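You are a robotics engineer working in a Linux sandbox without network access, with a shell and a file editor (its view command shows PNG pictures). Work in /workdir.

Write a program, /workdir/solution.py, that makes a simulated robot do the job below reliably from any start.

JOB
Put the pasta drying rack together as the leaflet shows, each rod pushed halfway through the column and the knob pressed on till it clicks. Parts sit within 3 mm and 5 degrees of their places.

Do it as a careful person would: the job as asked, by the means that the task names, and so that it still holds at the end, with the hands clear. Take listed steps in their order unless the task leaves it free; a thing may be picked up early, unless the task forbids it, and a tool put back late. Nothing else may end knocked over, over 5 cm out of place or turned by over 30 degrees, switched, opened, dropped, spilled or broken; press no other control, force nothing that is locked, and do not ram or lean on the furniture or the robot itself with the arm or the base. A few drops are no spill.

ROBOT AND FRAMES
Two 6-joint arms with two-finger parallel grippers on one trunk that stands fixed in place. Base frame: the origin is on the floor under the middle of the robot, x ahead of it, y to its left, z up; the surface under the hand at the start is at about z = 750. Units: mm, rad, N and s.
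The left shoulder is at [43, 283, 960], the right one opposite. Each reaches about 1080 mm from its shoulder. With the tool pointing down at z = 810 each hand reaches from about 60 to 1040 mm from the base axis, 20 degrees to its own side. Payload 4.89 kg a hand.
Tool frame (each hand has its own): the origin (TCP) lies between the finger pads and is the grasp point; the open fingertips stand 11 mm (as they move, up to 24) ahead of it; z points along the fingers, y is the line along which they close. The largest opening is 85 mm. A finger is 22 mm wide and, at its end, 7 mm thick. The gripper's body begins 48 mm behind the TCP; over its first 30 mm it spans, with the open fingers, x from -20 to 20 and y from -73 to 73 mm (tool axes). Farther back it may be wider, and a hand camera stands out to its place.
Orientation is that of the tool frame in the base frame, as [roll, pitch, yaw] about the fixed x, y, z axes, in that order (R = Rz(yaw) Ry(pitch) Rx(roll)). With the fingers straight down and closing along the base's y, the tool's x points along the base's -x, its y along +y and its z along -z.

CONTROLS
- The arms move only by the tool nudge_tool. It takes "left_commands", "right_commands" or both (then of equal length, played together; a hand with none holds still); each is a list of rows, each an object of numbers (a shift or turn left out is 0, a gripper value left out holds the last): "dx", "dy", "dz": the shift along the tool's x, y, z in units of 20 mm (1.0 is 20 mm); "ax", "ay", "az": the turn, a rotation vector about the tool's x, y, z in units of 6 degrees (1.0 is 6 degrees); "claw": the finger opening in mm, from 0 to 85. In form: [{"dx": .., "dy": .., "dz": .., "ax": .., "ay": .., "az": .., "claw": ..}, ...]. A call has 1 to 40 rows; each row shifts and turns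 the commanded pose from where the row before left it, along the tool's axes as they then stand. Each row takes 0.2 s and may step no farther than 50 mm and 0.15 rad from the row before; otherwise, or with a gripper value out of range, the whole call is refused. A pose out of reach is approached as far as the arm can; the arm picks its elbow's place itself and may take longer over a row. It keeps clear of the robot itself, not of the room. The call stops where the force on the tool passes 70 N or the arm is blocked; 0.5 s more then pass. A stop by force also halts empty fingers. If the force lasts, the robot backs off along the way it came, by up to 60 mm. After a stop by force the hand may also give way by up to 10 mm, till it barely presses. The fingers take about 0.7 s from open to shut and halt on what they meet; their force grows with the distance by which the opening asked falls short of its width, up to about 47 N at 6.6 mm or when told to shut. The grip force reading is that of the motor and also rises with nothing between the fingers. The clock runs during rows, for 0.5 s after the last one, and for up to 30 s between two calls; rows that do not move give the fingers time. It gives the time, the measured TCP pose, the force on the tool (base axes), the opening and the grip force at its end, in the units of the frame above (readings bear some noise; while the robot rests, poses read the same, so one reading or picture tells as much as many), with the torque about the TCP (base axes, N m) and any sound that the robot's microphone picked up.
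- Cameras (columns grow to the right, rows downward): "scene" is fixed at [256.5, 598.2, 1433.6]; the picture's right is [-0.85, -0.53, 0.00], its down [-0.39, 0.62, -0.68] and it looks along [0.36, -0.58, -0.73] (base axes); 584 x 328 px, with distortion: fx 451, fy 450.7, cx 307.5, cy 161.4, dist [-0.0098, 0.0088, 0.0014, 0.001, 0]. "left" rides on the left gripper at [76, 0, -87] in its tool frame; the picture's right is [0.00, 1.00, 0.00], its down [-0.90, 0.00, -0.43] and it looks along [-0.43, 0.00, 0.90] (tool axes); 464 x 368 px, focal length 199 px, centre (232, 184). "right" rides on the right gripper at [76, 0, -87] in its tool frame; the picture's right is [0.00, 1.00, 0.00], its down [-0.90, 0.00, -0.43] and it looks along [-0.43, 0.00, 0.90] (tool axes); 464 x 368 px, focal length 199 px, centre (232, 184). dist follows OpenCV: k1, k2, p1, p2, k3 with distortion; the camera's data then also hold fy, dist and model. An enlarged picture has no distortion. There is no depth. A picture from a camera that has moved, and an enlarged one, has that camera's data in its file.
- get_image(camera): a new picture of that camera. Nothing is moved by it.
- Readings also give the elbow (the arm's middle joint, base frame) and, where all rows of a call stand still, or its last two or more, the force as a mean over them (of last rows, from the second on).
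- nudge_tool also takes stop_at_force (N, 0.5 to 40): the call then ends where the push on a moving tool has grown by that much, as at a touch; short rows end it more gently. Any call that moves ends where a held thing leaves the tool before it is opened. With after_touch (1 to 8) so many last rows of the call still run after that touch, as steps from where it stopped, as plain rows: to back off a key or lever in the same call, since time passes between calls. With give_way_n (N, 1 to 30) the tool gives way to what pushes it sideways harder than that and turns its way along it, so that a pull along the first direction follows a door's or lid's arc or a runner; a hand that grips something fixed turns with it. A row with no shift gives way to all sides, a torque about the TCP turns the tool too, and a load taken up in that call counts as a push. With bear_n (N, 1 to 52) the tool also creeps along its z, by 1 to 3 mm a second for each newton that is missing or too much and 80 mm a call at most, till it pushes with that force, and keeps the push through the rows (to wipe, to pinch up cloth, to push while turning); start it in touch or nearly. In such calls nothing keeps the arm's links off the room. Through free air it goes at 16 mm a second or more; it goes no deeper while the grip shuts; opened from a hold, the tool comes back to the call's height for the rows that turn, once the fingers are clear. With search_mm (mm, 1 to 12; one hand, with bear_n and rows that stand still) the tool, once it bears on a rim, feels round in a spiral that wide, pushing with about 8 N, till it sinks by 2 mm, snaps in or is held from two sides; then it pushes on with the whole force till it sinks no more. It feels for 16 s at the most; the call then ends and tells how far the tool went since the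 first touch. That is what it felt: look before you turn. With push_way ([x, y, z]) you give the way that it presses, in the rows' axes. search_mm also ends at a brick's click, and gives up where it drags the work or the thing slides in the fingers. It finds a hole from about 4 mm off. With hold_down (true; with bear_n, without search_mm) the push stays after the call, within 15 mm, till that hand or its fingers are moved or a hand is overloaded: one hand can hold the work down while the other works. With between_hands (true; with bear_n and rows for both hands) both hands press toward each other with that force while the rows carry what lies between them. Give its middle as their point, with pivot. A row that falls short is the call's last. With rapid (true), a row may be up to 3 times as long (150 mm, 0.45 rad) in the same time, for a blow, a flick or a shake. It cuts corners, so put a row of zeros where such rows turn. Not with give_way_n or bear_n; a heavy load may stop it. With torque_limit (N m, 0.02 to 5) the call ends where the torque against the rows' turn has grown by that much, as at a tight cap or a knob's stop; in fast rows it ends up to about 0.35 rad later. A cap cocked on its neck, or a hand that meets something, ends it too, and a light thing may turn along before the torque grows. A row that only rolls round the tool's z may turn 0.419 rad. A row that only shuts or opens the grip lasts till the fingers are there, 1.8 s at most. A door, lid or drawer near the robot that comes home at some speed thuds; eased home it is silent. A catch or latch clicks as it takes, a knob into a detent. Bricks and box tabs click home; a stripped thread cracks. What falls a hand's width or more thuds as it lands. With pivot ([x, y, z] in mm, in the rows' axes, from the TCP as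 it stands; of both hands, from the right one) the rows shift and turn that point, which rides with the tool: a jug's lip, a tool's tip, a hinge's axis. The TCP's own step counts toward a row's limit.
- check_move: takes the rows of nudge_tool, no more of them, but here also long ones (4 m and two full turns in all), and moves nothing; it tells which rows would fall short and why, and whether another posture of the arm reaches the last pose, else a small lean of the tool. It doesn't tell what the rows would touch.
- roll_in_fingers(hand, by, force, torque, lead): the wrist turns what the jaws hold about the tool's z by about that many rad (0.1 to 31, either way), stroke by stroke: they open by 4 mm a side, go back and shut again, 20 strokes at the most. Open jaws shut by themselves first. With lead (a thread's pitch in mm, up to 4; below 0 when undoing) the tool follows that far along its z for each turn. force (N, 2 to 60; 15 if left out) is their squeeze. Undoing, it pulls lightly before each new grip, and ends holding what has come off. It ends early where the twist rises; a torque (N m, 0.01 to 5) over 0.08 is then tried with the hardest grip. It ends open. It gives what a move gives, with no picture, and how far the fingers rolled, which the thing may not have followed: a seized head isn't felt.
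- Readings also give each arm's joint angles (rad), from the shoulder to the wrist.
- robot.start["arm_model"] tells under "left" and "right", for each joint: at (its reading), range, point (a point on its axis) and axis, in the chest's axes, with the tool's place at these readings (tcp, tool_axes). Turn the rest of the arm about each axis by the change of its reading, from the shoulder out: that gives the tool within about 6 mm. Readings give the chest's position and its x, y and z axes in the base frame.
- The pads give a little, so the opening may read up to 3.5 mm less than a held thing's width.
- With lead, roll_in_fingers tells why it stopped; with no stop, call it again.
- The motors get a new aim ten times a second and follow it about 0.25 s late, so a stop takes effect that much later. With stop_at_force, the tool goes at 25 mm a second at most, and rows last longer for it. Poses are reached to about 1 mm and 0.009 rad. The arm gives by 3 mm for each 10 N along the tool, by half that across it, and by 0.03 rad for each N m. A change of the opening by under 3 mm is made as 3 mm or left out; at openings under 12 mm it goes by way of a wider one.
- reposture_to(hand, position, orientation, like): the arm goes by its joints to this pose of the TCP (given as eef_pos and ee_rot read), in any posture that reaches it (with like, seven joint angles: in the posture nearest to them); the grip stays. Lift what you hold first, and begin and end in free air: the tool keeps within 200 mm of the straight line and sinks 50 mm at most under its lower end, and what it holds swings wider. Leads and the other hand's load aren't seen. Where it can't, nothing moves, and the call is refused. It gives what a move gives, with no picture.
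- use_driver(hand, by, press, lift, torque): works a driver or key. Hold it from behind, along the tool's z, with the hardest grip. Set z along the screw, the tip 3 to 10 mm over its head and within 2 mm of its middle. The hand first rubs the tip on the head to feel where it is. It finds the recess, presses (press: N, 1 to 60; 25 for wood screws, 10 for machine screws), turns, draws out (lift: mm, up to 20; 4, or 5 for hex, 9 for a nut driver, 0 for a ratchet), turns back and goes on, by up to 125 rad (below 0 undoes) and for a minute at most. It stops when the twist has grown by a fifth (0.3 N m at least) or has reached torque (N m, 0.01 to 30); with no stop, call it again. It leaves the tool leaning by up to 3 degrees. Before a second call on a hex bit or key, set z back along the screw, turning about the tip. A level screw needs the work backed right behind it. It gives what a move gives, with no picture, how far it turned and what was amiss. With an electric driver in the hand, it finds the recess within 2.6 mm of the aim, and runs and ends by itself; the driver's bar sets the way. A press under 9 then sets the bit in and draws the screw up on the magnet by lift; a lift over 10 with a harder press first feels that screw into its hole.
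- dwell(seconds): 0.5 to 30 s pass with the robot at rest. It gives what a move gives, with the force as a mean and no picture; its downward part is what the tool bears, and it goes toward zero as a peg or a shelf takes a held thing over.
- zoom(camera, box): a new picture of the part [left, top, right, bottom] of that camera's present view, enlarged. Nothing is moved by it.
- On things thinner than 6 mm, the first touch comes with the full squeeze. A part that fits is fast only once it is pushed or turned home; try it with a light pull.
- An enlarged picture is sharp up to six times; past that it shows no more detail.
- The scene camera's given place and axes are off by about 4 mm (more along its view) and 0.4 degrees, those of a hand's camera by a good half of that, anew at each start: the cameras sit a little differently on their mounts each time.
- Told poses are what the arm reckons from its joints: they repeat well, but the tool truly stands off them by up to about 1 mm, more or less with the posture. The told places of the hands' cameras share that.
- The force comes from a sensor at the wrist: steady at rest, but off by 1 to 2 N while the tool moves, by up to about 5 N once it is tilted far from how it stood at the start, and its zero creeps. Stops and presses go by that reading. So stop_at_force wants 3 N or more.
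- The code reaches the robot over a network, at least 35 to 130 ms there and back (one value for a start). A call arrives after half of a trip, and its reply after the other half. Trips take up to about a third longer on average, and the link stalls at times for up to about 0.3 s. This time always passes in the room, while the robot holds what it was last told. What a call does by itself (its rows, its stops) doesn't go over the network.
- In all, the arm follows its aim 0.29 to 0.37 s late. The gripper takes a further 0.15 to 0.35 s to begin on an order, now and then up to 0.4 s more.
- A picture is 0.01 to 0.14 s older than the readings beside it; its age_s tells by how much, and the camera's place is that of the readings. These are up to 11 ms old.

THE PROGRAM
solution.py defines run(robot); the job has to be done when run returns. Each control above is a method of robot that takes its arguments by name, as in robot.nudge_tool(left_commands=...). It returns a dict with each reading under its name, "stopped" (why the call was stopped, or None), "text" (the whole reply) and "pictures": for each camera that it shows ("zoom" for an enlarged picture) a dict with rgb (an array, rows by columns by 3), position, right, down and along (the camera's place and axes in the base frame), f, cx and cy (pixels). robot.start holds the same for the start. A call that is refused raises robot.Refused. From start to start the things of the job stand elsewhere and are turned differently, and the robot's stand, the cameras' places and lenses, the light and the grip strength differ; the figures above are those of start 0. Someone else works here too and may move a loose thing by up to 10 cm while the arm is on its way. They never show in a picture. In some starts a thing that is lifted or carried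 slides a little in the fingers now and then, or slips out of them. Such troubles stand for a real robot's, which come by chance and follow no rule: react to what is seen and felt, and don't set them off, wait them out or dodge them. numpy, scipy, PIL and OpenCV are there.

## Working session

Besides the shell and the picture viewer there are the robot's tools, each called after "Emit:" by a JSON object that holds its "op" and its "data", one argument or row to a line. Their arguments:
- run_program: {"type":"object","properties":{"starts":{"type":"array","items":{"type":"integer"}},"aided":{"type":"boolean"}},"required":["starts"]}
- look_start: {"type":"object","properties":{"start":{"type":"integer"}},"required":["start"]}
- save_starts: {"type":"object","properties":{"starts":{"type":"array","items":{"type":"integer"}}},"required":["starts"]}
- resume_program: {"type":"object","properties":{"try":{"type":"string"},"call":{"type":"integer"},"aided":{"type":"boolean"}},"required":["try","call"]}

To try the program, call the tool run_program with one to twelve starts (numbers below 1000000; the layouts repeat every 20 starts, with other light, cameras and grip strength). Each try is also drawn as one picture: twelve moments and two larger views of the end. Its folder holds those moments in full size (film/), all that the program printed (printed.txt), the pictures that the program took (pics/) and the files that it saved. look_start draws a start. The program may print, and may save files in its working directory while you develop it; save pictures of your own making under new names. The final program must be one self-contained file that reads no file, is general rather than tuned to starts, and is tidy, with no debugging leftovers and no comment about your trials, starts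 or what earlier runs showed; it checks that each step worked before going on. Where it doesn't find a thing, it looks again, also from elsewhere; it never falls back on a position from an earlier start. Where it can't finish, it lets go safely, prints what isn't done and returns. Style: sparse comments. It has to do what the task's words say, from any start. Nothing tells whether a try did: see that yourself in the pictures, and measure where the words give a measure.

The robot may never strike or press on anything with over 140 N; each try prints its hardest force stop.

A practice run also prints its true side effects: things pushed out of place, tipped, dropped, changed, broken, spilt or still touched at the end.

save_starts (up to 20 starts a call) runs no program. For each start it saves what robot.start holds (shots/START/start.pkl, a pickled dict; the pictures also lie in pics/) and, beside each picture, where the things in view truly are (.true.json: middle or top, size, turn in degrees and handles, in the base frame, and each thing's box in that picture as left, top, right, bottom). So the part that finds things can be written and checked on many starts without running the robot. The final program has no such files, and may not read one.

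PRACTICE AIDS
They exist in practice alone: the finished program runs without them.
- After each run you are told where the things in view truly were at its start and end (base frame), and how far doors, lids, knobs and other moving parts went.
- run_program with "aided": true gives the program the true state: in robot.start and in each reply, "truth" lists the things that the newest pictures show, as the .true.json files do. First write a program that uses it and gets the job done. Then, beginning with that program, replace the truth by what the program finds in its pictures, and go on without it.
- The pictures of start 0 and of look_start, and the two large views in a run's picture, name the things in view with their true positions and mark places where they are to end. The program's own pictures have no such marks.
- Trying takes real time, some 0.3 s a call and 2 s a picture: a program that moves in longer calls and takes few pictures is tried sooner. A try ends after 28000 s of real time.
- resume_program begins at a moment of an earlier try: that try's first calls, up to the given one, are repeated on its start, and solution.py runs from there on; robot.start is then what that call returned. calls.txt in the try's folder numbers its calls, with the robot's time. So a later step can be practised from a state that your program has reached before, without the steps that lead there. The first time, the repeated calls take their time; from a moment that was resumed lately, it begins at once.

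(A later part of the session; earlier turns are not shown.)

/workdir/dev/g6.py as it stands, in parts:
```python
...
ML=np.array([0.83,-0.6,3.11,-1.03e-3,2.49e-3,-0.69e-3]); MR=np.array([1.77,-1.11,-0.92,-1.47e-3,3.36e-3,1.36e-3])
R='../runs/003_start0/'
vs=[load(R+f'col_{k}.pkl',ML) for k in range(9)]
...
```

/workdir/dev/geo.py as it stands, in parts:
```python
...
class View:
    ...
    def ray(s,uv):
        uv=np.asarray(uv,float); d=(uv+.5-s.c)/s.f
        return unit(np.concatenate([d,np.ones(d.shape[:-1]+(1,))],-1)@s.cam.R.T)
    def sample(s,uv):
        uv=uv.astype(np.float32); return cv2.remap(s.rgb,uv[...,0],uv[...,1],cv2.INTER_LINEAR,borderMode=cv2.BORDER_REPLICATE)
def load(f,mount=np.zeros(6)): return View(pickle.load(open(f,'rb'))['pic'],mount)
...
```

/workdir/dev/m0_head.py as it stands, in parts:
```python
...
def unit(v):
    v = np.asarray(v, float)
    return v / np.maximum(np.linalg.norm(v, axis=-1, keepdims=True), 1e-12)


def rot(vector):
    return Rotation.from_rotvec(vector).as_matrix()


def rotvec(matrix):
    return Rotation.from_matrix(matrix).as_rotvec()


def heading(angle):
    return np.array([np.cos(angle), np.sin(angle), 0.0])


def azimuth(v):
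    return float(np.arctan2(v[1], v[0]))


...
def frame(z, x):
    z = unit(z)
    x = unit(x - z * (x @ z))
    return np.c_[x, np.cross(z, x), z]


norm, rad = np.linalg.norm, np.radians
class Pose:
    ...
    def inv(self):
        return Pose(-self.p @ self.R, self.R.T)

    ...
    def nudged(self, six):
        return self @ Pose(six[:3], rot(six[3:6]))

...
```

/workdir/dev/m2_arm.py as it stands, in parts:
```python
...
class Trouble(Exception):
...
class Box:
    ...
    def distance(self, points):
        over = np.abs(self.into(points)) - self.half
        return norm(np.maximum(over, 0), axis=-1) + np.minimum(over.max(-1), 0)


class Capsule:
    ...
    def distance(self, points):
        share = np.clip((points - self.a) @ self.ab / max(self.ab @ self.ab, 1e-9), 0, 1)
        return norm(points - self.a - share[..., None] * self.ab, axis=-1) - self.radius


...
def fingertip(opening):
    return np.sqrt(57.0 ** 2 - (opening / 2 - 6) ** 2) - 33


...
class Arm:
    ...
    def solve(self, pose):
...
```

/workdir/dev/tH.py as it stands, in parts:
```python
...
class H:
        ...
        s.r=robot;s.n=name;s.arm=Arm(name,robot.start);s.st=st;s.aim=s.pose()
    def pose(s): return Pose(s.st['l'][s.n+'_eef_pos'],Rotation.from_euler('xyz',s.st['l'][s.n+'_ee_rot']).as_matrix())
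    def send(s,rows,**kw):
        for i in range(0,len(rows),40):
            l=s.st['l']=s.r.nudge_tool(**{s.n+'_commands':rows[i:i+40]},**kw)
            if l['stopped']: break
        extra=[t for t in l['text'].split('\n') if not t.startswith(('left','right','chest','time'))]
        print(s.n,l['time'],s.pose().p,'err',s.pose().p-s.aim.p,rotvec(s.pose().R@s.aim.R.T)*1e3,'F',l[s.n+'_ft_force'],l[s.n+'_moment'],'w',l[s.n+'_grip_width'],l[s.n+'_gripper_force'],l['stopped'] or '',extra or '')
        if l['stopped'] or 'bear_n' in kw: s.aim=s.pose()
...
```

View /workdir/pics/m.png

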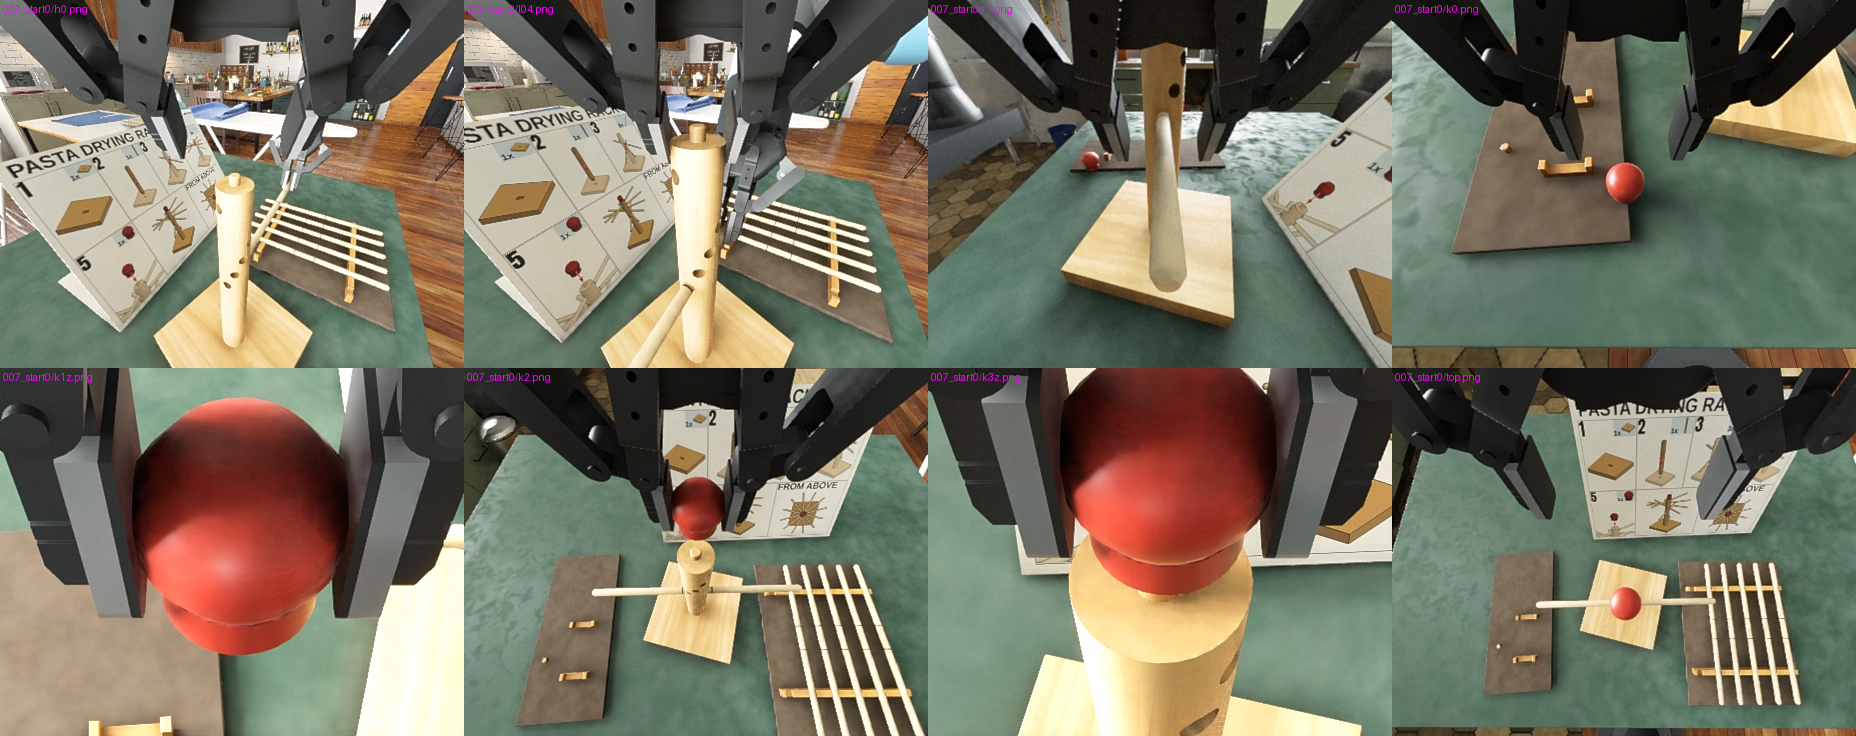

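```bash
cd /workdir; grep -E '^left 1(3[7-9]|4[0-4])' runs/007_start0/printed.txt | sed "s/: the force on the tool changed by as much as was asked; the commanded pose now lies on the row's line, as far along as the tool got//g" | cut -c1-300; cd dev
cat > g8.py <<'E'
from g6 import *
M=Pose([75.8,0,-86.6],frame([-.4303,0,.9027],Y))
def red(v):
    r,g,b=np.moveaxis(v.rgb,-1,0); return (r-g-.6*abs(g-b))/(r+15)
# knob profile by carving
ks=[load(R+f'knob_{i}.pkl',ML) for i in(0,1)]+[load('../runs/002_start0/knob_z.pkl',ML)]
C0=[]
for v in ks:
    m=(cv2.GaussianBlur(red(v),(0,0),1)>.27).astype(np.uint8); c=max(cv2.findContours(m,0,1)[0],key=len)[:,0].astype(float)
    keep=v.sample(c[None])[0].sum(1)<330; C0.append(c[keep][::3])
zs=np.array([0,8,8.5,10,13,16,19,22,25,28,31,33.])
def res(x):
    o=[];zz=np.linspace(0,33,133);rr=np.interp(zz,zs,x[9:])
    for k,(v,c) in enumerate(zip(ks,C0)):
        p=v.cam.p-(np.array([490,251.6,757.6])+x[3*k:3*k+3]);d=v.ray(c);t=(zz[None]-p[2])/d[:,2:]
        o.append((np.hypot(p[0]+t*d[:,:1],p[1]+t*d[:,1:2])-rr).min(1))
    return np.r_[np.concatenate(o),x[:9]*.5,np.diff(x[11:],2)*.05]
x=least_squares(res,np.r_[np.zeros(9),13,13,12.5,13,15,16,16,15.5,14.5,12,8,4],loss='cauchy',f_scale=.2);print(x.x[:9],np.c_[zs,x.x[9:]].T,np.median(abs(x.fun)))
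# rod marks
v=load('../runs/002_start0/rods_z.pkl',MR)
def onz(v,uv,z): d=v.ray(uv);return v.cam.p+d*(z-v.cam.p[2])/d[2]
print([onz(v,p,780) for p in((171,130),(177,247))])
v=load('../runs/002_start0/col_z4.pkl',ML);print([C.inv()(onz(v,p,782)) for p in((209,186),(243,186),(210,208),(243,206),(167,181),(282,177))])
v=load('../runs/002_start0/leaf_z.pkl',MR);print([onz(v,(463-p[0],367-p[1]),z) for p,z in(((78,299),750),((392,287),750),((95,42),1015),((340,36),1015))])
v=load('../runs/005_start0/r1.pkl',MR);im=cv2.resize(v.rgb[60:120,195:255].astype(np.uint8),None,fx=8,fy=8,interpolation=cv2.INTER_CUBIC)
v2=load('../runs/007_start0/r1.pkl',MR);im2=cv2.resize(v2.rgb[60:120,195:255].astype(np.uint8),None,fx=8,fy=8,interpolation=cv2.INTER_CUBIC)
v3=load('../runs/005_start0/r2.pkl',MR);im3=cv2.resize(v3.rgb[0:60,95:155].astype(np.uint8),None,fx=8,fy=8,interpolation=cv2.INTER_CUBIC)
Image.fromarray(np.hstack([im,im2,im3])).save('../pics/m.png')
E
python3 g8.py
```

```text
left 138.0 [ 634.8   81.8 1063.6] err [ 0.1  0.  12. ] [-0.  2. -0.] F [0.2, 0.8, 1.6] [-0.08, 0.04, 0.0] w 31.7 46.6 stopped in row 8 (left hand) ["stopped in row 8 (left hand)"]
left 140.8 [ 634.8   82.1 1062.7] err [ 0.   0.3 11.1] [ 0. -4.  0.] F [0.0, 0.4, -0.4] [0.02, 0.1, -0.01] w 31.7 46.7 stopped in row 10 (left hand) ['heard: snap', "stopped in row 10 (left hand)"]
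left 143.6 [ 634.7   82.2 1062.6] err [-0.1  0.1 11.9] [ 0.19 -4.   -1.  ] F [0.1, 0.5, 0.7] [-0.06, 0.01, 0.0] w 31.7 46.6 stopped in row 10 (left hand) ["stopped in row 10 (left hand)"]
[ 0.83 -0.54  0.06  0.49 -0.86  0.11  0.38 -0.17  1.2 ] [[ 0.    8.    8.5  10.   13.   16.   19.   22.   25.   28.   31.   33.  ]
 [13.02 12.92 11.76 13.38 15.01 16.03 16.12 16.22 15.23 12.91 10.67  8.43]] 0.06704155043656534
[array([ 556.33, -199.08,  780.  ]), array([ 598.  , -198.75,  780.  ])]
[array([ -5.28,  -1.  , 136.28]), array([  4.7 ,  -1.  , 136.98]), array([ -5.4 ,  -1.  , 142.88]), array([  4.28,  -1.  , 142.96]), array([-17.51,  -1.  , 133.92]), array([ 16.35,  -1.  , 135.06])]
[array([800.62, 168.63, 750.  ]), array([ 817.87, -257.76,  750.  ]), array([ 936.23,   92.04, 1015.  ]), array([ 956.24, -154.31, 1015.  ])]
```

View /workdir/pics/m.png

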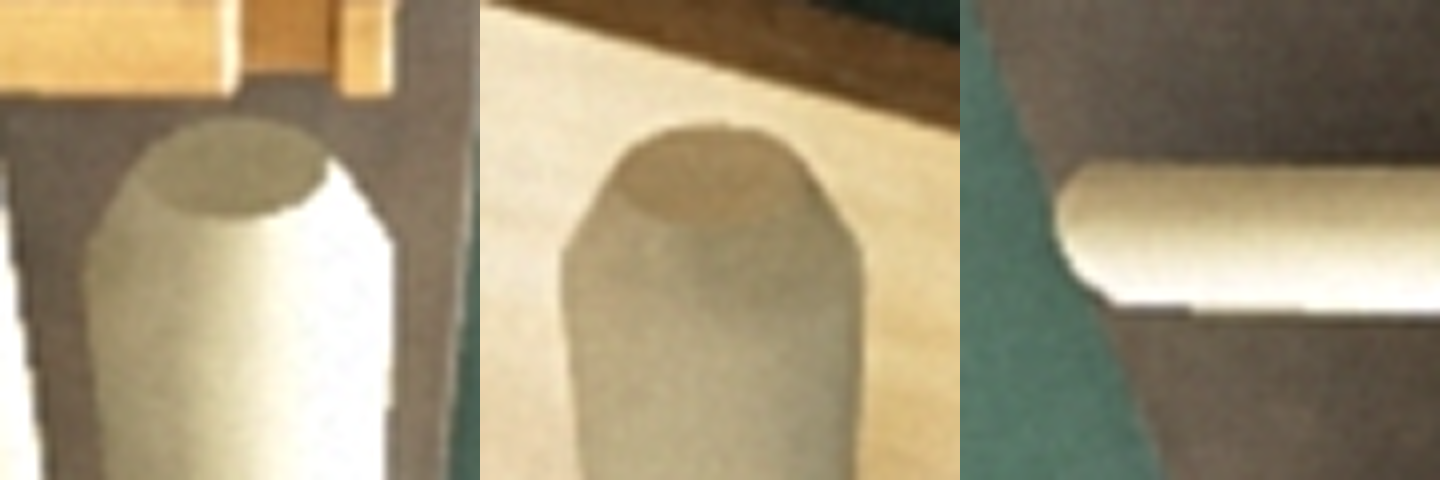

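```bash
cd /workdir/dev; cat > g9.py <<'E'
from g6 import *
def onz(v,uv,z): d=v.ray(uv);return v.cam.p+d*(z-v.cam.p[2])/d[2]
v=load('../runs/007_start0/k0.pkl',ML)
f=lambda p,z:(C.inv()(onz(v,(463-p[0],367-p[1]),z))+[0,0,123.7]).round(1)
print(f((113,146),768),f((150,162),775),f((196,160),775),f((199,91),775),f((61,253),758),f((237,241),758))
E
python3 g9.py
cat > m1_parts.py <<'E'


# ---------------------------------------------------------------- parts
# Turned parts have their axis along z. The column's origin is its shoulder, the foot's the mouth of its mortise.

TABLE = 750.0
FOOT_HALF, FOOT_THICK = 85.0, 24.0
COLUMN_RADIUS, COLUMN_TOP, PEG, TENON = 17.0, 260.0, 9.0, 20.0
ROD_HALF, HOLE_RADIUS = 150.0, 5.25
HOLES = [Pose([0, 0, 140 + 20 * k], frame(heading(rad(105 + 30 * k)), Z)) for k in range(6)]
KNOB_BASE, KNOB_LYING = 19.0, rad(80)

COLUMN_PROFILE = np.array([(0, 0), (0, 17), (260, 17), (260, 5), (269, 4.8), (269, 0)])
ROD_PROFILE = np.array([(-150, 0), (-150, 3.2), (-145.5, 5), (145.5, 5), (150, 3.2), (150, 0)])
KNOB_PROFILE = np.array([(-19, 0), (-19, 13), (-11, 13), (-11, 12), (-7.5, 14.3), (-3, 16), (3.5, 16),
                         (9.5, 12.8), (14, 8.2), (14, 0)])
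LEAFLET_HALF, LEAFLET_SLOPE = 210.0, np.array([136.0, 0, 265.0])

MOUNT = Pose([75.8, 0, -86.6], frame(np.array([-0.4303, 0, 0.9027]), Y))
OPEN_GRIPPER_EDGES = np.array([
    (4.9, -42.5, 11.05, -6.4, -42.5, 11.0), (-10.25, -42.5, 6.6, -10.3, -42.5, -24.5),
    (9.6, -48.6, 10.4, 9.85, -44.7, 9.5), (16.7, -28.65, -49.5, 16.5, -20.4, -59.05),
    (10.15, -14.3, -47.8, 10.15, -7.8, -47.8), (10.3, -6.4, -48.3, 10.1, -1.05, -49.65),
    (7.6, -55.4, -5.3, 7.7, -55.4, -20.75), (7.3, -62.35, -31.35, 6.9, -68.05, -32.85),
    (12.4, -72.8, -36.9, 12.55, -73.45, -40.0), (11.05, -49.1, 6.8, 11.05, -49.15, 1.5)])


# An outline has one row for each edge point that the eye sees: its place, its tangent,
# and 1 where it belongs to a telling feature (an end, a hole) rather than to a long side.

def straight(a, b, spacing=5.0, telling=0):
    a, b = np.asarray(a, float), np.asarray(b, float)
    count = max(int(norm(b - a) / spacing), 2)
    points = a + np.outer((np.arange(count) + 0.5) / count, b - a)
    return np.c_[points, np.tile(np.r_[unit(b - a), telling], (count, 1))]


def ring(z, radius, count=36):
    out = np.array([heading(a) for a in np.arange(count) * 2 * np.pi / count])
    return np.c_[radius * out + z * Z, np.cross(Z, out), np.ones(count)]


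def turned_outline(profile, eye, spacing):
    normals = unit(np.diff(profile, axis=0)[:, ::-1] * [-1, 1])
    parts = []
    for i, (nz, nr) in enumerate(normals):
        (z0, r0), (z1, r1) = profile[i:i + 2]
        graze = (nr * r0 - nz * (eye[2] - z0)) / max(nr * norm(eye[:2]), 1e-9)
        if abs(graze) < 1:
            for side in (-1, 1):
                out = heading(azimuth(eye) + side * np.arccos(graze))
                parts.append(straight(r0 * out + z0 * Z, r1 * out + z1 * Z, spacing, z1 - z0 < 20))
        pz, pr = normals[i - 1]
        if i and pr * nz - pz * nr > 0:
            rim = ring(z0, r0)
            outward = rim[:, :2] @ eye[:2] / r0 - r0
            before, after = pr * outward + pz * (eye[2] - z0) > 0, nr * outward + nz * (eye[2] - z0) > 0
            parts.append(rim[before | after if pr * nr + pz * nz < 0.2 else before ^ after])
    outline = np.vstack(parts)
    sight = outline[:, None, :3] + unit(eye - outline[:, :3])[:, None] * np.arange(1.0, 36, 1.5)[:, None]
    solid = np.interp(sight[..., 2], *profile.T, left=0, right=0)
    return outline[(norm(sight[..., :2], axis=-1) > solid - 0.1).all(1)]


def rod_outline(eye):
    return turned_outline(ROD_PROFILE, eye, 4.0)


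def knob_outline(eye):
    outline = turned_outline(KNOB_PROFILE, eye, 2.0)
    return np.vstack([outline, ring(-KNOB_BASE, 5.2, 16)]) if unit(eye + KNOB_BASE * Z)[2] < -0.4 else outline


def column_outline(eye):
    parts = [turned_outline(COLUMN_PROFILE, eye, 4.0)]
    for hole in HOLES:
        for side in (-1, 1):
            rim = ring(0, HOLE_RADIUS, 24)
            rim[:, 2] = side * np.sqrt(COLUMN_RADIUS ** 2 - rim[:, 1] ** 2)
            points = hole(rim[:, :3])
            rim[:, :6] = np.c_[points, unit(np.roll(points, 1, 0) - np.roll(points, -1, 0))]
            parts.append(rim[(unit(points * [1, 1, 0]) * unit(eye - points)).sum(1) > 0.4])
    return np.vstack(parts)


def foot_outline(eye):
    parts = []
    for out in (X, Y, -X, -Y):
        middle, along = (FOOT_HALF - 0.3) * out, (FOOT_HALF - 4) * np.cross(Z, out)
        if eye @ out > FOOT_HALF:
            middle = middle - FOOT_THICK * Z
        parts.append(straight(middle - along, middle + along, telling=1))
    return np.vstack(parts)


def gripper_outline(eye):
    edges = np.vstack([OPEN_GRIPPER_EDGES, OPEN_GRIPPER_EDGES * [1, -1, 1, 1, -1, 1]])
    return np.vstack([straight(*MOUNT.inv()(edge.reshape(2, 3)), norm(edge[3:] - edge[:3]) / 8.5, 1) for edge in edges])
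E
cat > m3_vision.py <<'E'


# ---------------------------------------------------------------- seeing

def sample(image, uv):
    uv = np.clip(uv, -1e4, 1e4).astype(np.float32)
    return cv2.remap(image, uv[..., 0], uv[..., 1], cv2.INTER_LINEAR, borderValue=0)


class View:
    """A hand camera's picture, placed by the tool's reading and the camera's measured mount."""

    def __init__(self, picture, tool, mount, opening, blockers=()):
        self.rgb = picture["rgb"].astype(np.float32)
        self.tone = cv2.GaussianBlur(16 * np.sqrt(self.rgb + 10), (0, 0), 0.7)
        self.size = np.array(self.rgb.shape[1::-1])
        self.f, self.centre = picture["f"], np.array([picture["cx"], picture["cy"]]) - 0.5
        self.tool, self.camera, self.opening, self.blockers = tool, tool @ mount, opening, list(blockers)
        self.fields = {}

    def project(self, points):
        local = self.camera.inv()(points)
        return self.centre + self.f * local[..., :2] / np.maximum(local[..., 2:], 1.0)

    def rays(self, uv):
        flat = (np.asarray(uv, float) - self.centre) / self.f
        return unit(flat @ self.camera.R[:, :2].T + self.camera.z)

    def on_level(self, uv, height):
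        rays = self.rays(uv)
        return self.camera.p + rays * (height - self.camera.p[2]) / np.minimum(rays[..., 2:], -0.02)

    def pixels(self):
        return np.stack(np.meshgrid(*map(np.arange, self.size)), axis=-1)

    def scale(self, point):
        return self.f / max((point - self.camera.p) @ self.camera.z, 30.0)

    def sees(self, points):
        uv = self.project(points)
        seen = ((uv > 3) & (uv < self.size - 4)).all(-1)
        eye, local = self.tool.inv()(self.camera.p), self.tool.inv()(points)
        tip, inner = fingertip(self.opening), self.opening / 2
        for x in (12, 0, -11):
            share = (x - eye[0]) / np.minimum(local[..., 0] - eye[0], -1e-6)
            y, z = (eye[i] + share * (local[..., i] - eye[i]) for i in (1, 2))
            gap = np.interp(z, [-80, tip - 42, tip - 37], [7, inner + 2, inner - 0.3])
            outer = inner + np.interp(tip - z, [0, 16, 34, 46, 70], [9, 15, 17, 40, 62])
            seen &= ~((share < 1) & (z < tip + 1) & ((np.abs(y) > gap) & (np.abs(y) < outer) | (z < -46)))
        sight = points - self.camera.p
        for bar in self.blockers:
            across = sight - np.multiply.outer(sight @ unit(bar.ab), unit(bar.ab))
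            share = across @ (bar.a - self.camera.p) / np.maximum((across ** 2).sum(-1), 1e-9)
            seen &= bar.distance(self.camera.p + np.clip(share, 0, 1)[..., None] * sight) > 0
        return seen

    def visible(self, outline, pose):
        rows = outline(pose.inv()(self.camera.p))
        return rows[self.sees(pose(rows[:, :3]))]

    def contour(self, rows, pose):
        uv = self.project(pose(rows[:, :3]))
        along = unit(self.project(pose(rows[:, :3] + 0.1 * rows[:, 3:6])) - uv)
        return uv, along[:, ::-1] * [1, -1]

    def edge_field(self, blur):
        """Edge directions as doubled angles, so that clutter averages out when blurred."""
        if blur not in self.fields:
            gy, gx = np.gradient(self.tone, axis=(0, 1))
            xx, yy, xy = (gx * gx).sum(2), (gy * gy).sum(2), (gx * gy).sum(2)
            field = np.dstack([xx - yy, 2 * xy]) / (xx + yy + 50)[..., None]
            self.fields[blur] = cv2.GaussianBlur(field, (0, 0), blur) * np.float32(np.hypot(1, blur / 1.5))
        return self.fields[blur]

    def edges(self, uv, normal, span):
        steps = np.arange(-span - 1, span + 1.01, 0.5)
        across = uv[:, None] + steps[:, None] * normal[:, None]
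        along = (normal[:, ::-1] * [1, -1])[:, None]
        shade = sum(sample(self.tone, np.clip(across + k * along, 0, self.size - 1)) for k in (-1, 0, 1)) / 3
        slope = norm(ndimage.gaussian_filter1d(shade, 1.2, axis=1, order=1, mode="nearest"), axis=2) * 2
        a, b, c = slope[:, :-2], slope[:, 1:-1], slope[:, 2:]
        peaks = np.where((b >= a) & (b > c) & (b > 2.5), b ** 0.7 * np.exp(-0.7 * (steps[1:-1] / span) ** 2), 0)
        best = np.arange(len(uv)), peaks.argmax(1)
        offset = steps[1:-1][best[1]] + np.clip(0.25 * (a - c)[best] / np.minimum((a - 2 * b + c)[best], -1e-6), -1, 1)
        return uv + offset[:, None] * normal, peaks[best] > 0


def scatter(guess, changes, points):
    turns = Rotation.from_rotvec(changes[:, 3:]).as_matrix()
    return guess(points @ turns.transpose(0, 2, 1) + changes[:, None, :3])


def evolve(score, reach, count):
    random = np.random.default_rng(0)
    changes = np.vstack([np.zeros(6), random.uniform(-1, 1, (count, 6)), random.normal(0, 0.2, (count // 4, 6))])
    for spread in (0.2, 0.1, 0.05, 0.025, 0.012):
        scores = score(changes * reach, spread) - 0.01 * (changes ** 2).sum(1)
        best = changes[np.argsort(-scores)[:20]]
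        changes = np.vstack([best, np.repeat(best, 20, 0) + random.normal(0, spread, (400, 6))])
    return best[0] * reach, scores.max()


def search(views, outline, guess, reach, about=(0, 0, 0), count=1200):
    """The pose within reach (mm and degrees in the part's axes) whose outline lies best on edges."""
    reach = np.r_[reach[:3], rad(reach[3:])]
    pivot = guess @ Pose(about)
    marks = []
    for view in views:
        rows = view.visible(outline, guess)
        if len(rows) > 5:
            nx, ny = view.contour(rows, guess)[1].T
            telling = rows[:, 6] > 0
            weight = np.where(telling, 1 / max(telling.sum(), 25), 1 / max((~telling).sum(), 25))
            points = rows[:, :3] - about
            swing = norm(view.project(scatter(pivot, np.diag(reach), points)) - view.project(pivot(points)), axis=2)
            marks.append((view, points, np.c_[nx * nx - ny * ny, 2 * nx * ny] * (weight / weight.sum())[:, None],
                          np.median(swing, axis=1).max()))

    def score(changes, spread):
        total = np.zeros(len(changes))
        for view, points, wanted, swing in marks:
            field = view.edge_field(int(np.clip(round(0.6 * spread * swing), 1, 4)))
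            total += (sample(field, view.project(scatter(pivot, changes, points))) * wanted).sum((1, 2))
        return total / len(views)

    change, best = evolve(score, reach, count)
    return pivot.nudged(change) @ Pose(about).inv(), best


def fit(views, outline, guess, reach, about=(0, 0, 0), count=1200):
    """Search, then settle on the edges. Gives the pose and the share of the outline seen in the worst view."""
    pivot, back = guess @ Pose(about), Pose(about).inv()
    start = pivot.inv() @ search(views, outline, guess, reach, about, count)[0] @ Pose(about)
    # Pictures from other postures than the last may be off by the arm's own error.
    slack = [0.6 * v.scale(pivot.p) if norm(v.camera.p - views[-1].camera.p) > 2 else 1e-3 for v in views]
    sigma = np.maximum(np.r_[np.array(reach[:3]) / 2, rad(reach[3:]) / 2, np.repeat(slack, 2)], 1e-6)
    x = np.r_[start.p, rotvec(start.R), np.zeros(2 * len(views))]

    def misses(x, marks):
        pose = pivot.nudged(x) @ back
        return [((view.project(pose(rows[:, :3])) + x[6 + 2 * i:8 + 2 * i] - found) * normal).sum(1) + 99 * ~seen
                for i, view, rows, found, normal, seen in marks]

    for span in (4.0, 2.5, 2.0):
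        pose, marks = pivot.nudged(x) @ back, []
        for i, view in enumerate(views):
            rows = view.visible(outline, pose)
            if len(rows) < 8:
                return pose, 0.0
            uv, normal = view.contour(rows, pose)
            found, seen = view.edges(uv + x[6 + 2 * i:8 + 2 * i], normal, span)
            marks.append((i, view, rows, found, normal, seen))
        miss = np.concatenate(misses(x, marks))
        slope = np.array([np.concatenate(misses(x + d, marks)) - miss for d in np.diag(sigma) * 0.01]).T * 100
        step = np.zeros(len(x))
        for _ in range(12):
            weight = 250 / max(len(miss), 60) / (1 + ((miss + slope @ step) / (0.35 * span)) ** 2) ** 2
            step = -np.linalg.solve((slope.T * weight) @ slope + np.eye(len(x)), (slope.T * weight) @ miss + x / sigma)
        x = x + step * sigma
    shares = []
    for miss, (_, _, rows, *_) in zip(misses(x, marks), marks):
        hits, telling = np.abs(miss) < 1.2, rows[:, 6] > 0
        shares.append(np.mean([hits[part].mean() for part in (telling, ~telling) if part.sum() > 3]))
    return pivot.nudged(x) @ back, float(min(shares))


def greenness(view):
    r, g, b = cv2.split(cv2.GaussianBlur(view.rgb, (0, 0), 1))
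    return (g > 1.1 * r + 3) & (b > 0.9 * r) & (b < 1.25 * g)


def table_outline(views):
    points = []
    for view in views:
        ground = view.on_level(view.pixels(), TABLE)
        green = ndimage.binary_opening(greenness(view) & (norm(ground[..., :2], axis=-1) < 1500), iterations=3)
        labels, _ = ndimage.label(green)
        points.append(ground[green & (np.bincount(labels.ravel())[labels] > 2500)][::5, :2])
    points = np.vstack(points).astype(np.float32)
    if len(points) < 100:
        raise Trouble("the table is not in sight")
    return cv2.convexHull(points)[:, 0].astype(float)


def depth_inside(polygon, points):
    sides = unit(np.roll(polygon, -1, 0) - polygon)
    inward = sides[:, ::-1] * [-1, 1]
    return (points[..., :2] @ inward.T - (polygon * inward).sum(1)).min(-1)


def leaflet_border(margin):
    up, rows = unit(LEAFLET_SLOPE), np.linspace(0.05, 0.95, 12)[:, None]
    across = (2 * rows - 1) * LEAFLET_HALF * Y
    return np.stack([across - margin * up, rows * LEAFLET_SLOPE + (LEAFLET_HALF + margin) * Y,
                     rows * LEAFLET_SLOPE - (LEAFLET_HALF + margin) * Y, across + LEAFLET_SLOPE + margin * up])


def find_leaflet(views):
    guess = Pose([900, 0, TABLE])
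    pale = []
    for view in views:
        rgb = cv2.medianBlur(view.rgb, 5)
        tint = np.ptp(rgb, axis=2) / (rgb.max(2) + 1)
        paper = np.clip((rgb.min(2) - 70) / 50, 0, 1) * np.clip((0.3 - tint) / 0.1, 0, 1) * ~greenness(view)
        pale.append(((paper - 0.5) * view.sees(view.camera.p + 400 * view.rays(view.pixels()))).astype(np.float32))

    def score(changes, spread):
        total = np.zeros(len(changes))
        for margin, weight in ((-50, 0.4), (-12, 0.6), (12, -1.0)):
            points = scatter(guess, changes, leaflet_border(margin).reshape(-1, 3))
            for view, paper in zip(views, pale):
                total += weight * sample(cv2.GaussianBlur(paper, (0, 0), 20 * spread + 1), view.project(points)).mean(1)
        return 4 * total / len(views)

    change, best = evolve(score, np.array([250, 450, 0, 0, 0, 0.5]), 5000)
    return guess.nudged(change) if best > 1.2 else None


def find_bars(view, usable, height, length, width):
    """Pale rectangles that lie level at that height, best first, as (score, middle, direction)."""
    thin = width < 20
    shade = (view.rgb[..., 0] + view.rgb[..., 2]) / 2 if thin else view.rgb[..., 0]
    layers = np.dstack([np.where(usable, shade, 0), np.where(usable, shade, 255)]).astype(np.float32)
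    cell = 2.0 if thin else 3.0
    inset, outset = (round(d / cell) for d in (max(width / 2 - 14, 0), width / 2 + 5 + width / 14))
    span = round(length / cell) | 1

    def scan(middle, half, yaw):
        axes = rot(Z * yaw)
        extent = np.ceil(np.abs(axes[:2, :2].T) @ half / cell).astype(int)
        corner = middle - cell * axes[:, :2] @ extent
        lens = np.array([[view.f, 0, view.centre[0]], [0, view.f, view.centre[1]], [0, 0, 1]])
        warp = lens @ view.camera.R.T @ np.c_[cell * axes[:, :2], corner - view.camera.p]
        inner, outer = cv2.split(cv2.warpPerspective(layers, warp, tuple(2 * extent + 1),
                                                     flags=cv2.INTER_LINEAR | cv2.WARP_INVERSE_MAP))
        inner = cv2.dilate(inner, np.ones((3, 1))) if thin else cv2.erode(inner, np.ones((5, 3)))
        step = np.minimum(*(np.roll(inner, s * inset, 0) - np.roll(outer, s * outset, 0) for s in (-1, 1)))
        ridge = np.maximum(step, 0) ** 2 / (step ** 2 + 500)
        within, around = (cv2.blur(ridge, (n, 3), borderType=cv2.BORDER_CONSTANT) * n for n in (span, span + 30))
        score = (2 * within - around) / span
        rows, columns = np.nonzero((score > 0.3) & (score == cv2.dilate(score, np.ones((9, 41)))))
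        return [(score[r, c], corner + cell * axes[:, :2] @ [c, r], yaw) for r, c in zip(rows, columns)]

    ground = view.on_level(view.pixels()[usable], height)
    if len(ground) < 100:
        return []
    low, high = ground.min(0), ground.max(0)
    coarse = rad(2.5 if thin else 5)
    hits = [hit for yaw in np.arange(0, np.pi, coarse) for hit in scan((low + high) / 2, (high - low)[:2] / 2 + 9, yaw)]
    bars = []
    for _, middle, yaw in sorted(hits, key=lambda hit: -hit[0]):
        if len(bars) < 9 and all(norm(np.cross(middle - m, d)) > width + 2 or norm(middle - m) > length / 2
                                 or abs(heading(yaw) @ d) < 0.97 for _, m, d in bars):
            near = [hit for turn in np.linspace(-0.6, 0.6, 7) * coarse
                    for hit in scan(middle, np.full(2, length / 2 + 60), yaw + turn)
                    if norm(np.cross(hit[1] - middle, heading(yaw))) < 8]
            if near:
                score, middle, yaw = max(near, key=lambda hit: hit[0])
                bars.append((score, middle, heading(yaw)))
    return sorted(bars, key=lambda bar: -bar[0])


def red_blobs(view, usable):
    """Picture places of red patches as large as the knob, likeliest first."""
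    r, g, b = cv2.split(cv2.GaussianBlur(view.rgb, (0, 0), 0.8))
    red = (r > 1.6 * g + 8) & (np.abs(g - b) < 0.3 * (r - g)) & usable
    blobs = []
    for contour in cv2.findContours(red.astype(np.uint8), cv2.RETR_EXTERNAL, cv2.CHAIN_APPROX_NONE)[0]:
        m = cv2.moments(cv2.convexHull(contour))
        if m["m00"] > 15:
            uv = np.array([m["m10"], m["m01"]]) / m["m00"]
            size = m["m00"] * (view.rays(uv) @ view.camera.z) / (850 * view.scale(view.on_level(uv, TABLE + 22)) ** 2)
            if 0.3 < size < 1.8:
                blobs.append((abs(np.log(size)), uv))
    return [uv for _, uv in sorted(blobs, key=lambda blob: blob[0])]


def crossing(origins, rays):
    flats = [np.eye(3) - np.outer(ray, ray) for ray in rays]
    return np.linalg.solve(sum(flats), sum(flat @ origin for flat, origin in zip(flats, origins)))
E
cat > off.py <<'E'
import pickle,json,time,glob,sys
from PIL import Image
exec(''.join(open('/workdir/dev/'+f).read() for f in('m0_head.py','m1_parts.py','m2_arm.py','m3_vision.py')))
np.set_printoptions(suppress=True,linewidth=170,precision=2)
MT={'left':MOUNT.nudged(np.array([0.83,-0.4,3.2,-1.03e-3,2.49e-3,-0.69e-3])),'right':MOUNT.nudged(np.array([1.77,-0.9,-0.85,-1.47e-3,3.36e-3,1.36e-3]))}
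def toolof(l,h): return Pose(l[h+'_eef_pos'],Rotation.from_euler('xyz',l[h+'_ee_rot']).as_matrix())
def load(f,h):
    d=pickle.load(open('/workdir/runs/'+f+'.pkl','rb'));return View(d['pic'],toolof(d['last'],h),MT[h],d['last'][h+'_grip_width'])
def overlay(v,outline,pose,txt=''):
    im=v.rgb.astype(np.uint8).copy()
    for u in v.project(pose(v.visible(outline,pose)[:,:3])): cv2.circle(im,(int(round(u[0])),int(round(u[1]))),1,(0,80,255),-1)
    cv2.putText(im,txt,(3,14),0,.45,(255,0,255));return im
def sheet(ims,cols=4,name='/workdir/pics/m.png'):
    ims=list(ims)+[ims[0]*0]*(-len(ims)%cols)
    Image.fromarray(np.vstack([np.hstack(ims[i:i+cols]) for i in range(0,len(ims),cols)])).save(name)
def six(a,b):
    d=a.inv()@b;return np.r_[d.p,np.degrees(rotvec(d.R))]
E
cat > o1.py <<'E'
from off import *
S,xs=pickle.load(open('grip.pkl','rb'))
for s in range(0,40,2):
    d=pickle.load(open(f'../shots/{s+(s>=20)}/start.pkl','rb'));vs=[];t=time.time();o=[]
    th={}
    for c in('scene','left','right'):
        for x in json.load(open(f'../shots/{s+(s>=20)}/pics/000_{c}.true.json'))['things']: th.setdefault(x['name'],{})[tuple(x['centre'])]=x
    for i,h in enumerate(('left','right')):
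        v=View(d['pictures'][h],Pose(),MOUNT,85); v.sees=lambda p:np.ones(p.shape[:-1],bool)
        P,q=fit([v],gripper_outline,MOUNT,(5,5,9,.35,.35,.35),count=3000); m=MOUNT@P.inv()@MOUNT
        o+=[np.abs(six(MOUNT,m)[:3]-xs[2*(s+(s>=20))+i][:3]).max().round(1),round(q,2)]
        vs.append(View(d['pictures'][h],toolof(d,h),m,85))
    T=table_outline(vs);L=find_leaflet(vs)
    if 'pasta rack leaflet' in th and L is not None: o+=['leaf',(L([92,0,0])-list(th['pasta rack leaflet'])[0])[:2].round()]
    else: o+=['leaf',L is not None]
    for nm,v,a in(('pasta rack foot',vs[0],(774,170,170)),('rack column',vs[0],(783,275,34)),('drying rod',vs[1],(775,300,10))):
        g=v.on_level(v.pixels(),TABLE);us=v.sees(g)&(depth_inside(T,g)>-10)
        b=find_bars(v,us,*a);o+=[nm[-4:],' '.join('%.2f/%d'%(x[0],min(norm((x[1]-c)[:2]) for c in th[nm])) for x in b[:7 if 'rod' in nm else 2])]
    v=vs[0];g=v.on_level(v.pixels(),TABLE);us=v.sees(g)&(depth_inside(T,g)>-10)
    o+=['knob',[int(norm((v.on_level(u,772)-list(th['rack knob'])[0])[:2])) for u in red_blobs(v,us)]]
    print(s,*o,round(time.time()-t,1))
E
python3 o1.py
```

```text
[ 57.6 -15.   62.2] [16.1 -8.  36.6] [-25.4  -8.   35.8] [-28.   -8.  124.9] [ 87.  -25.  -35.1] [-57.5 -25.  -35.5]
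0 0.3 0.99 0.3 0.99 leaf [-6.  4.] foot 0.96/2 0.95/0 lumn 0.75/3  rod 0.92/14 0.92/4 0.91/15 0.91/18 0.90/5 0.90/9 0.51/92 knob [2, 522] 1.5
2 0.1 0.99 0.3 0.98 leaf False foot 0.80/14 0.49/15 lumn 0.79/5  rod 0.95/1 0.95/2 0.95/1 0.95/1 0.94/1 0.94/1 0.52/89 knob [2] 1.1
4 0.3 0.97 0.1 0.99 leaf [-8. -2.] foot 0.63/48 0.57/181 lumn 0.66/2  rod 0.95/0 0.94/1 0.93/0 0.93/2 0.93/0 0.80/4 0.53/92 knob [2, 482] 1.3
6 0.1 0.98 0.2 1.0 leaf [-8.  1.] foot 0.96/0 0.94/3 lumn 0.82/1  rod 0.89/2 0.89/22 0.89/3 0.88/3 0.87/3 0.86/2 0.52/90 knob [1, 566] 1.4
8 0.2 0.97 0.3 0.96 leaf False foot 0.86/12 0.63/31 lumn 0.82/8  rod 0.94/1 0.94/1 0.93/1 0.93/0 0.93/1 0.52/112 0.52/91 knob [0] 1.3
10 0.1 0.99 0.2 0.99 leaf False foot 0.97/3 0.95/3 lumn 0.79/2  rod 0.96/2 0.96/2 0.96/2 0.95/2 0.95/2 0.95/4 0.52/89 knob [2] 1.4
12 0.3 1.0 0.3 0.99 leaf False foot 0.96/5 0.46/39 lumn 0.75/3 0.41/51  rod 0.81/3 0.80/34 0.80/54 0.79/10 0.79/60 0.78/63 0.51/91 knob [2] 1.2
14 0.2 0.96 0.3 0.99 leaf False foot 0.95/4 0.73/9 lumn 0.82/2  rod 0.94/3 0.94/1 0.94/0 0.94/2 0.93/3 0.91/2 0.52/90 knob [3] 1.2
16 0.1 0.98 0.1 1.0 leaf [-7. -4.] foot 0.94/4 0.89/3 lumn 0.65/2  rod 0.97/3 0.97/2 0.96/3 0.96/3 0.96/3 0.96/2 0.52/89 knob [4, 579] 1.5
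18 0.2 0.97 0.6 0.96 leaf False foot 0.75/1 0.66/50 lumn 0.82/1  rod 0.95/1 0.95/1 0.95/1 0.95/1 0.95/1 0.72/54 0.51/92 knob [3, 406] 1.4
20 0.1 0.99 0.2 0.94 leaf False foot 0.96/2 0.96/2 lumn 0.77/5  rod 0.96/3 0.93/17 0.90/26 0.87/30 0.84/30 0.80/55 0.50/90 knob [2] 1.4
22 0.1 0.98 0.2 0.96 leaf [-5. -0.] foot 0.35/100 lumn 0.50/86  rod 0.95/2 0.95/2 0.95/2 0.94/2 0.94/2 0.94/2 0.51/88 knob [] 1.5
24 0.1 0.99 0.2 0.92 leaf False foot 0.96/2 0.72/5 lumn 0.74/10  rod 0.96/2 0.96/2 0.96/2 0.96/2 0.96/2 0.95/2 0.51/92 knob [1] 1.3
26 0.2 1.0 0.3 1.0 leaf False foot 0.95/2 0.81/8 lumn 0.41/134  rod 0.93/1 0.93/1 0.92/1 0.92/2 0.92/1 0.91/2 0.52/92 knob [1] 1.3
28 0.3 1.0 0.2 0.94 leaf False foot 0.66/2 0.50/73 lumn 0.82/4  rod 0.94/1 0.94/2 0.94/1 0.93/2 0.93/2 0.93/2 0.52/90 knob [0] 1.3
30 0.3 0.97 0.3 0.99 leaf False foot 0.97/1 0.87/7 lumn 0.45/130 0.35/725  rod 0.95/2 0.95/1 0.95/2 0.95/1 0.62/106 0.57/122 0.52/92 knob [2] 1.3
32 0.1 0.96 0.3 0.88 leaf [-6. -6.] foot 0.60/52 0.50/1 lumn 0.65/4  rod 0.73/72 0.72/79 0.70/84 0.68/91 0.66/65 0.64/104 0.51/88 knob [2] 1.5
34 0.1 1.0 0.2 0.99 leaf False foot 0.63/5 0.48/64 lumn 0.80/9  rod 0.97/2 0.96/2 0.96/2 0.96/2 0.96/2 0.95/2 0.52/90 knob [0] 1.2
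36 0.2 1.0 0.2 0.97 leaf [-9. -5.] foot 0.96/3 0.95/2 lumn 0.79/1  rod 0.95/0 0.95/0 0.95/0 0.95/2 0.95/0 0.95/0 0.52/91 knob [0] 1.4
38 0.2 0.95 0.2 0.96 leaf [-9. -0.] foot 0.95/2 0.95/2 lumn 0.80/3 0.41/82  rod 0.95/0 0.95/2 0.95/2 0.95/2 0.95/0 0.94/0 0.53/87 knob [9, 585] 1.5
```

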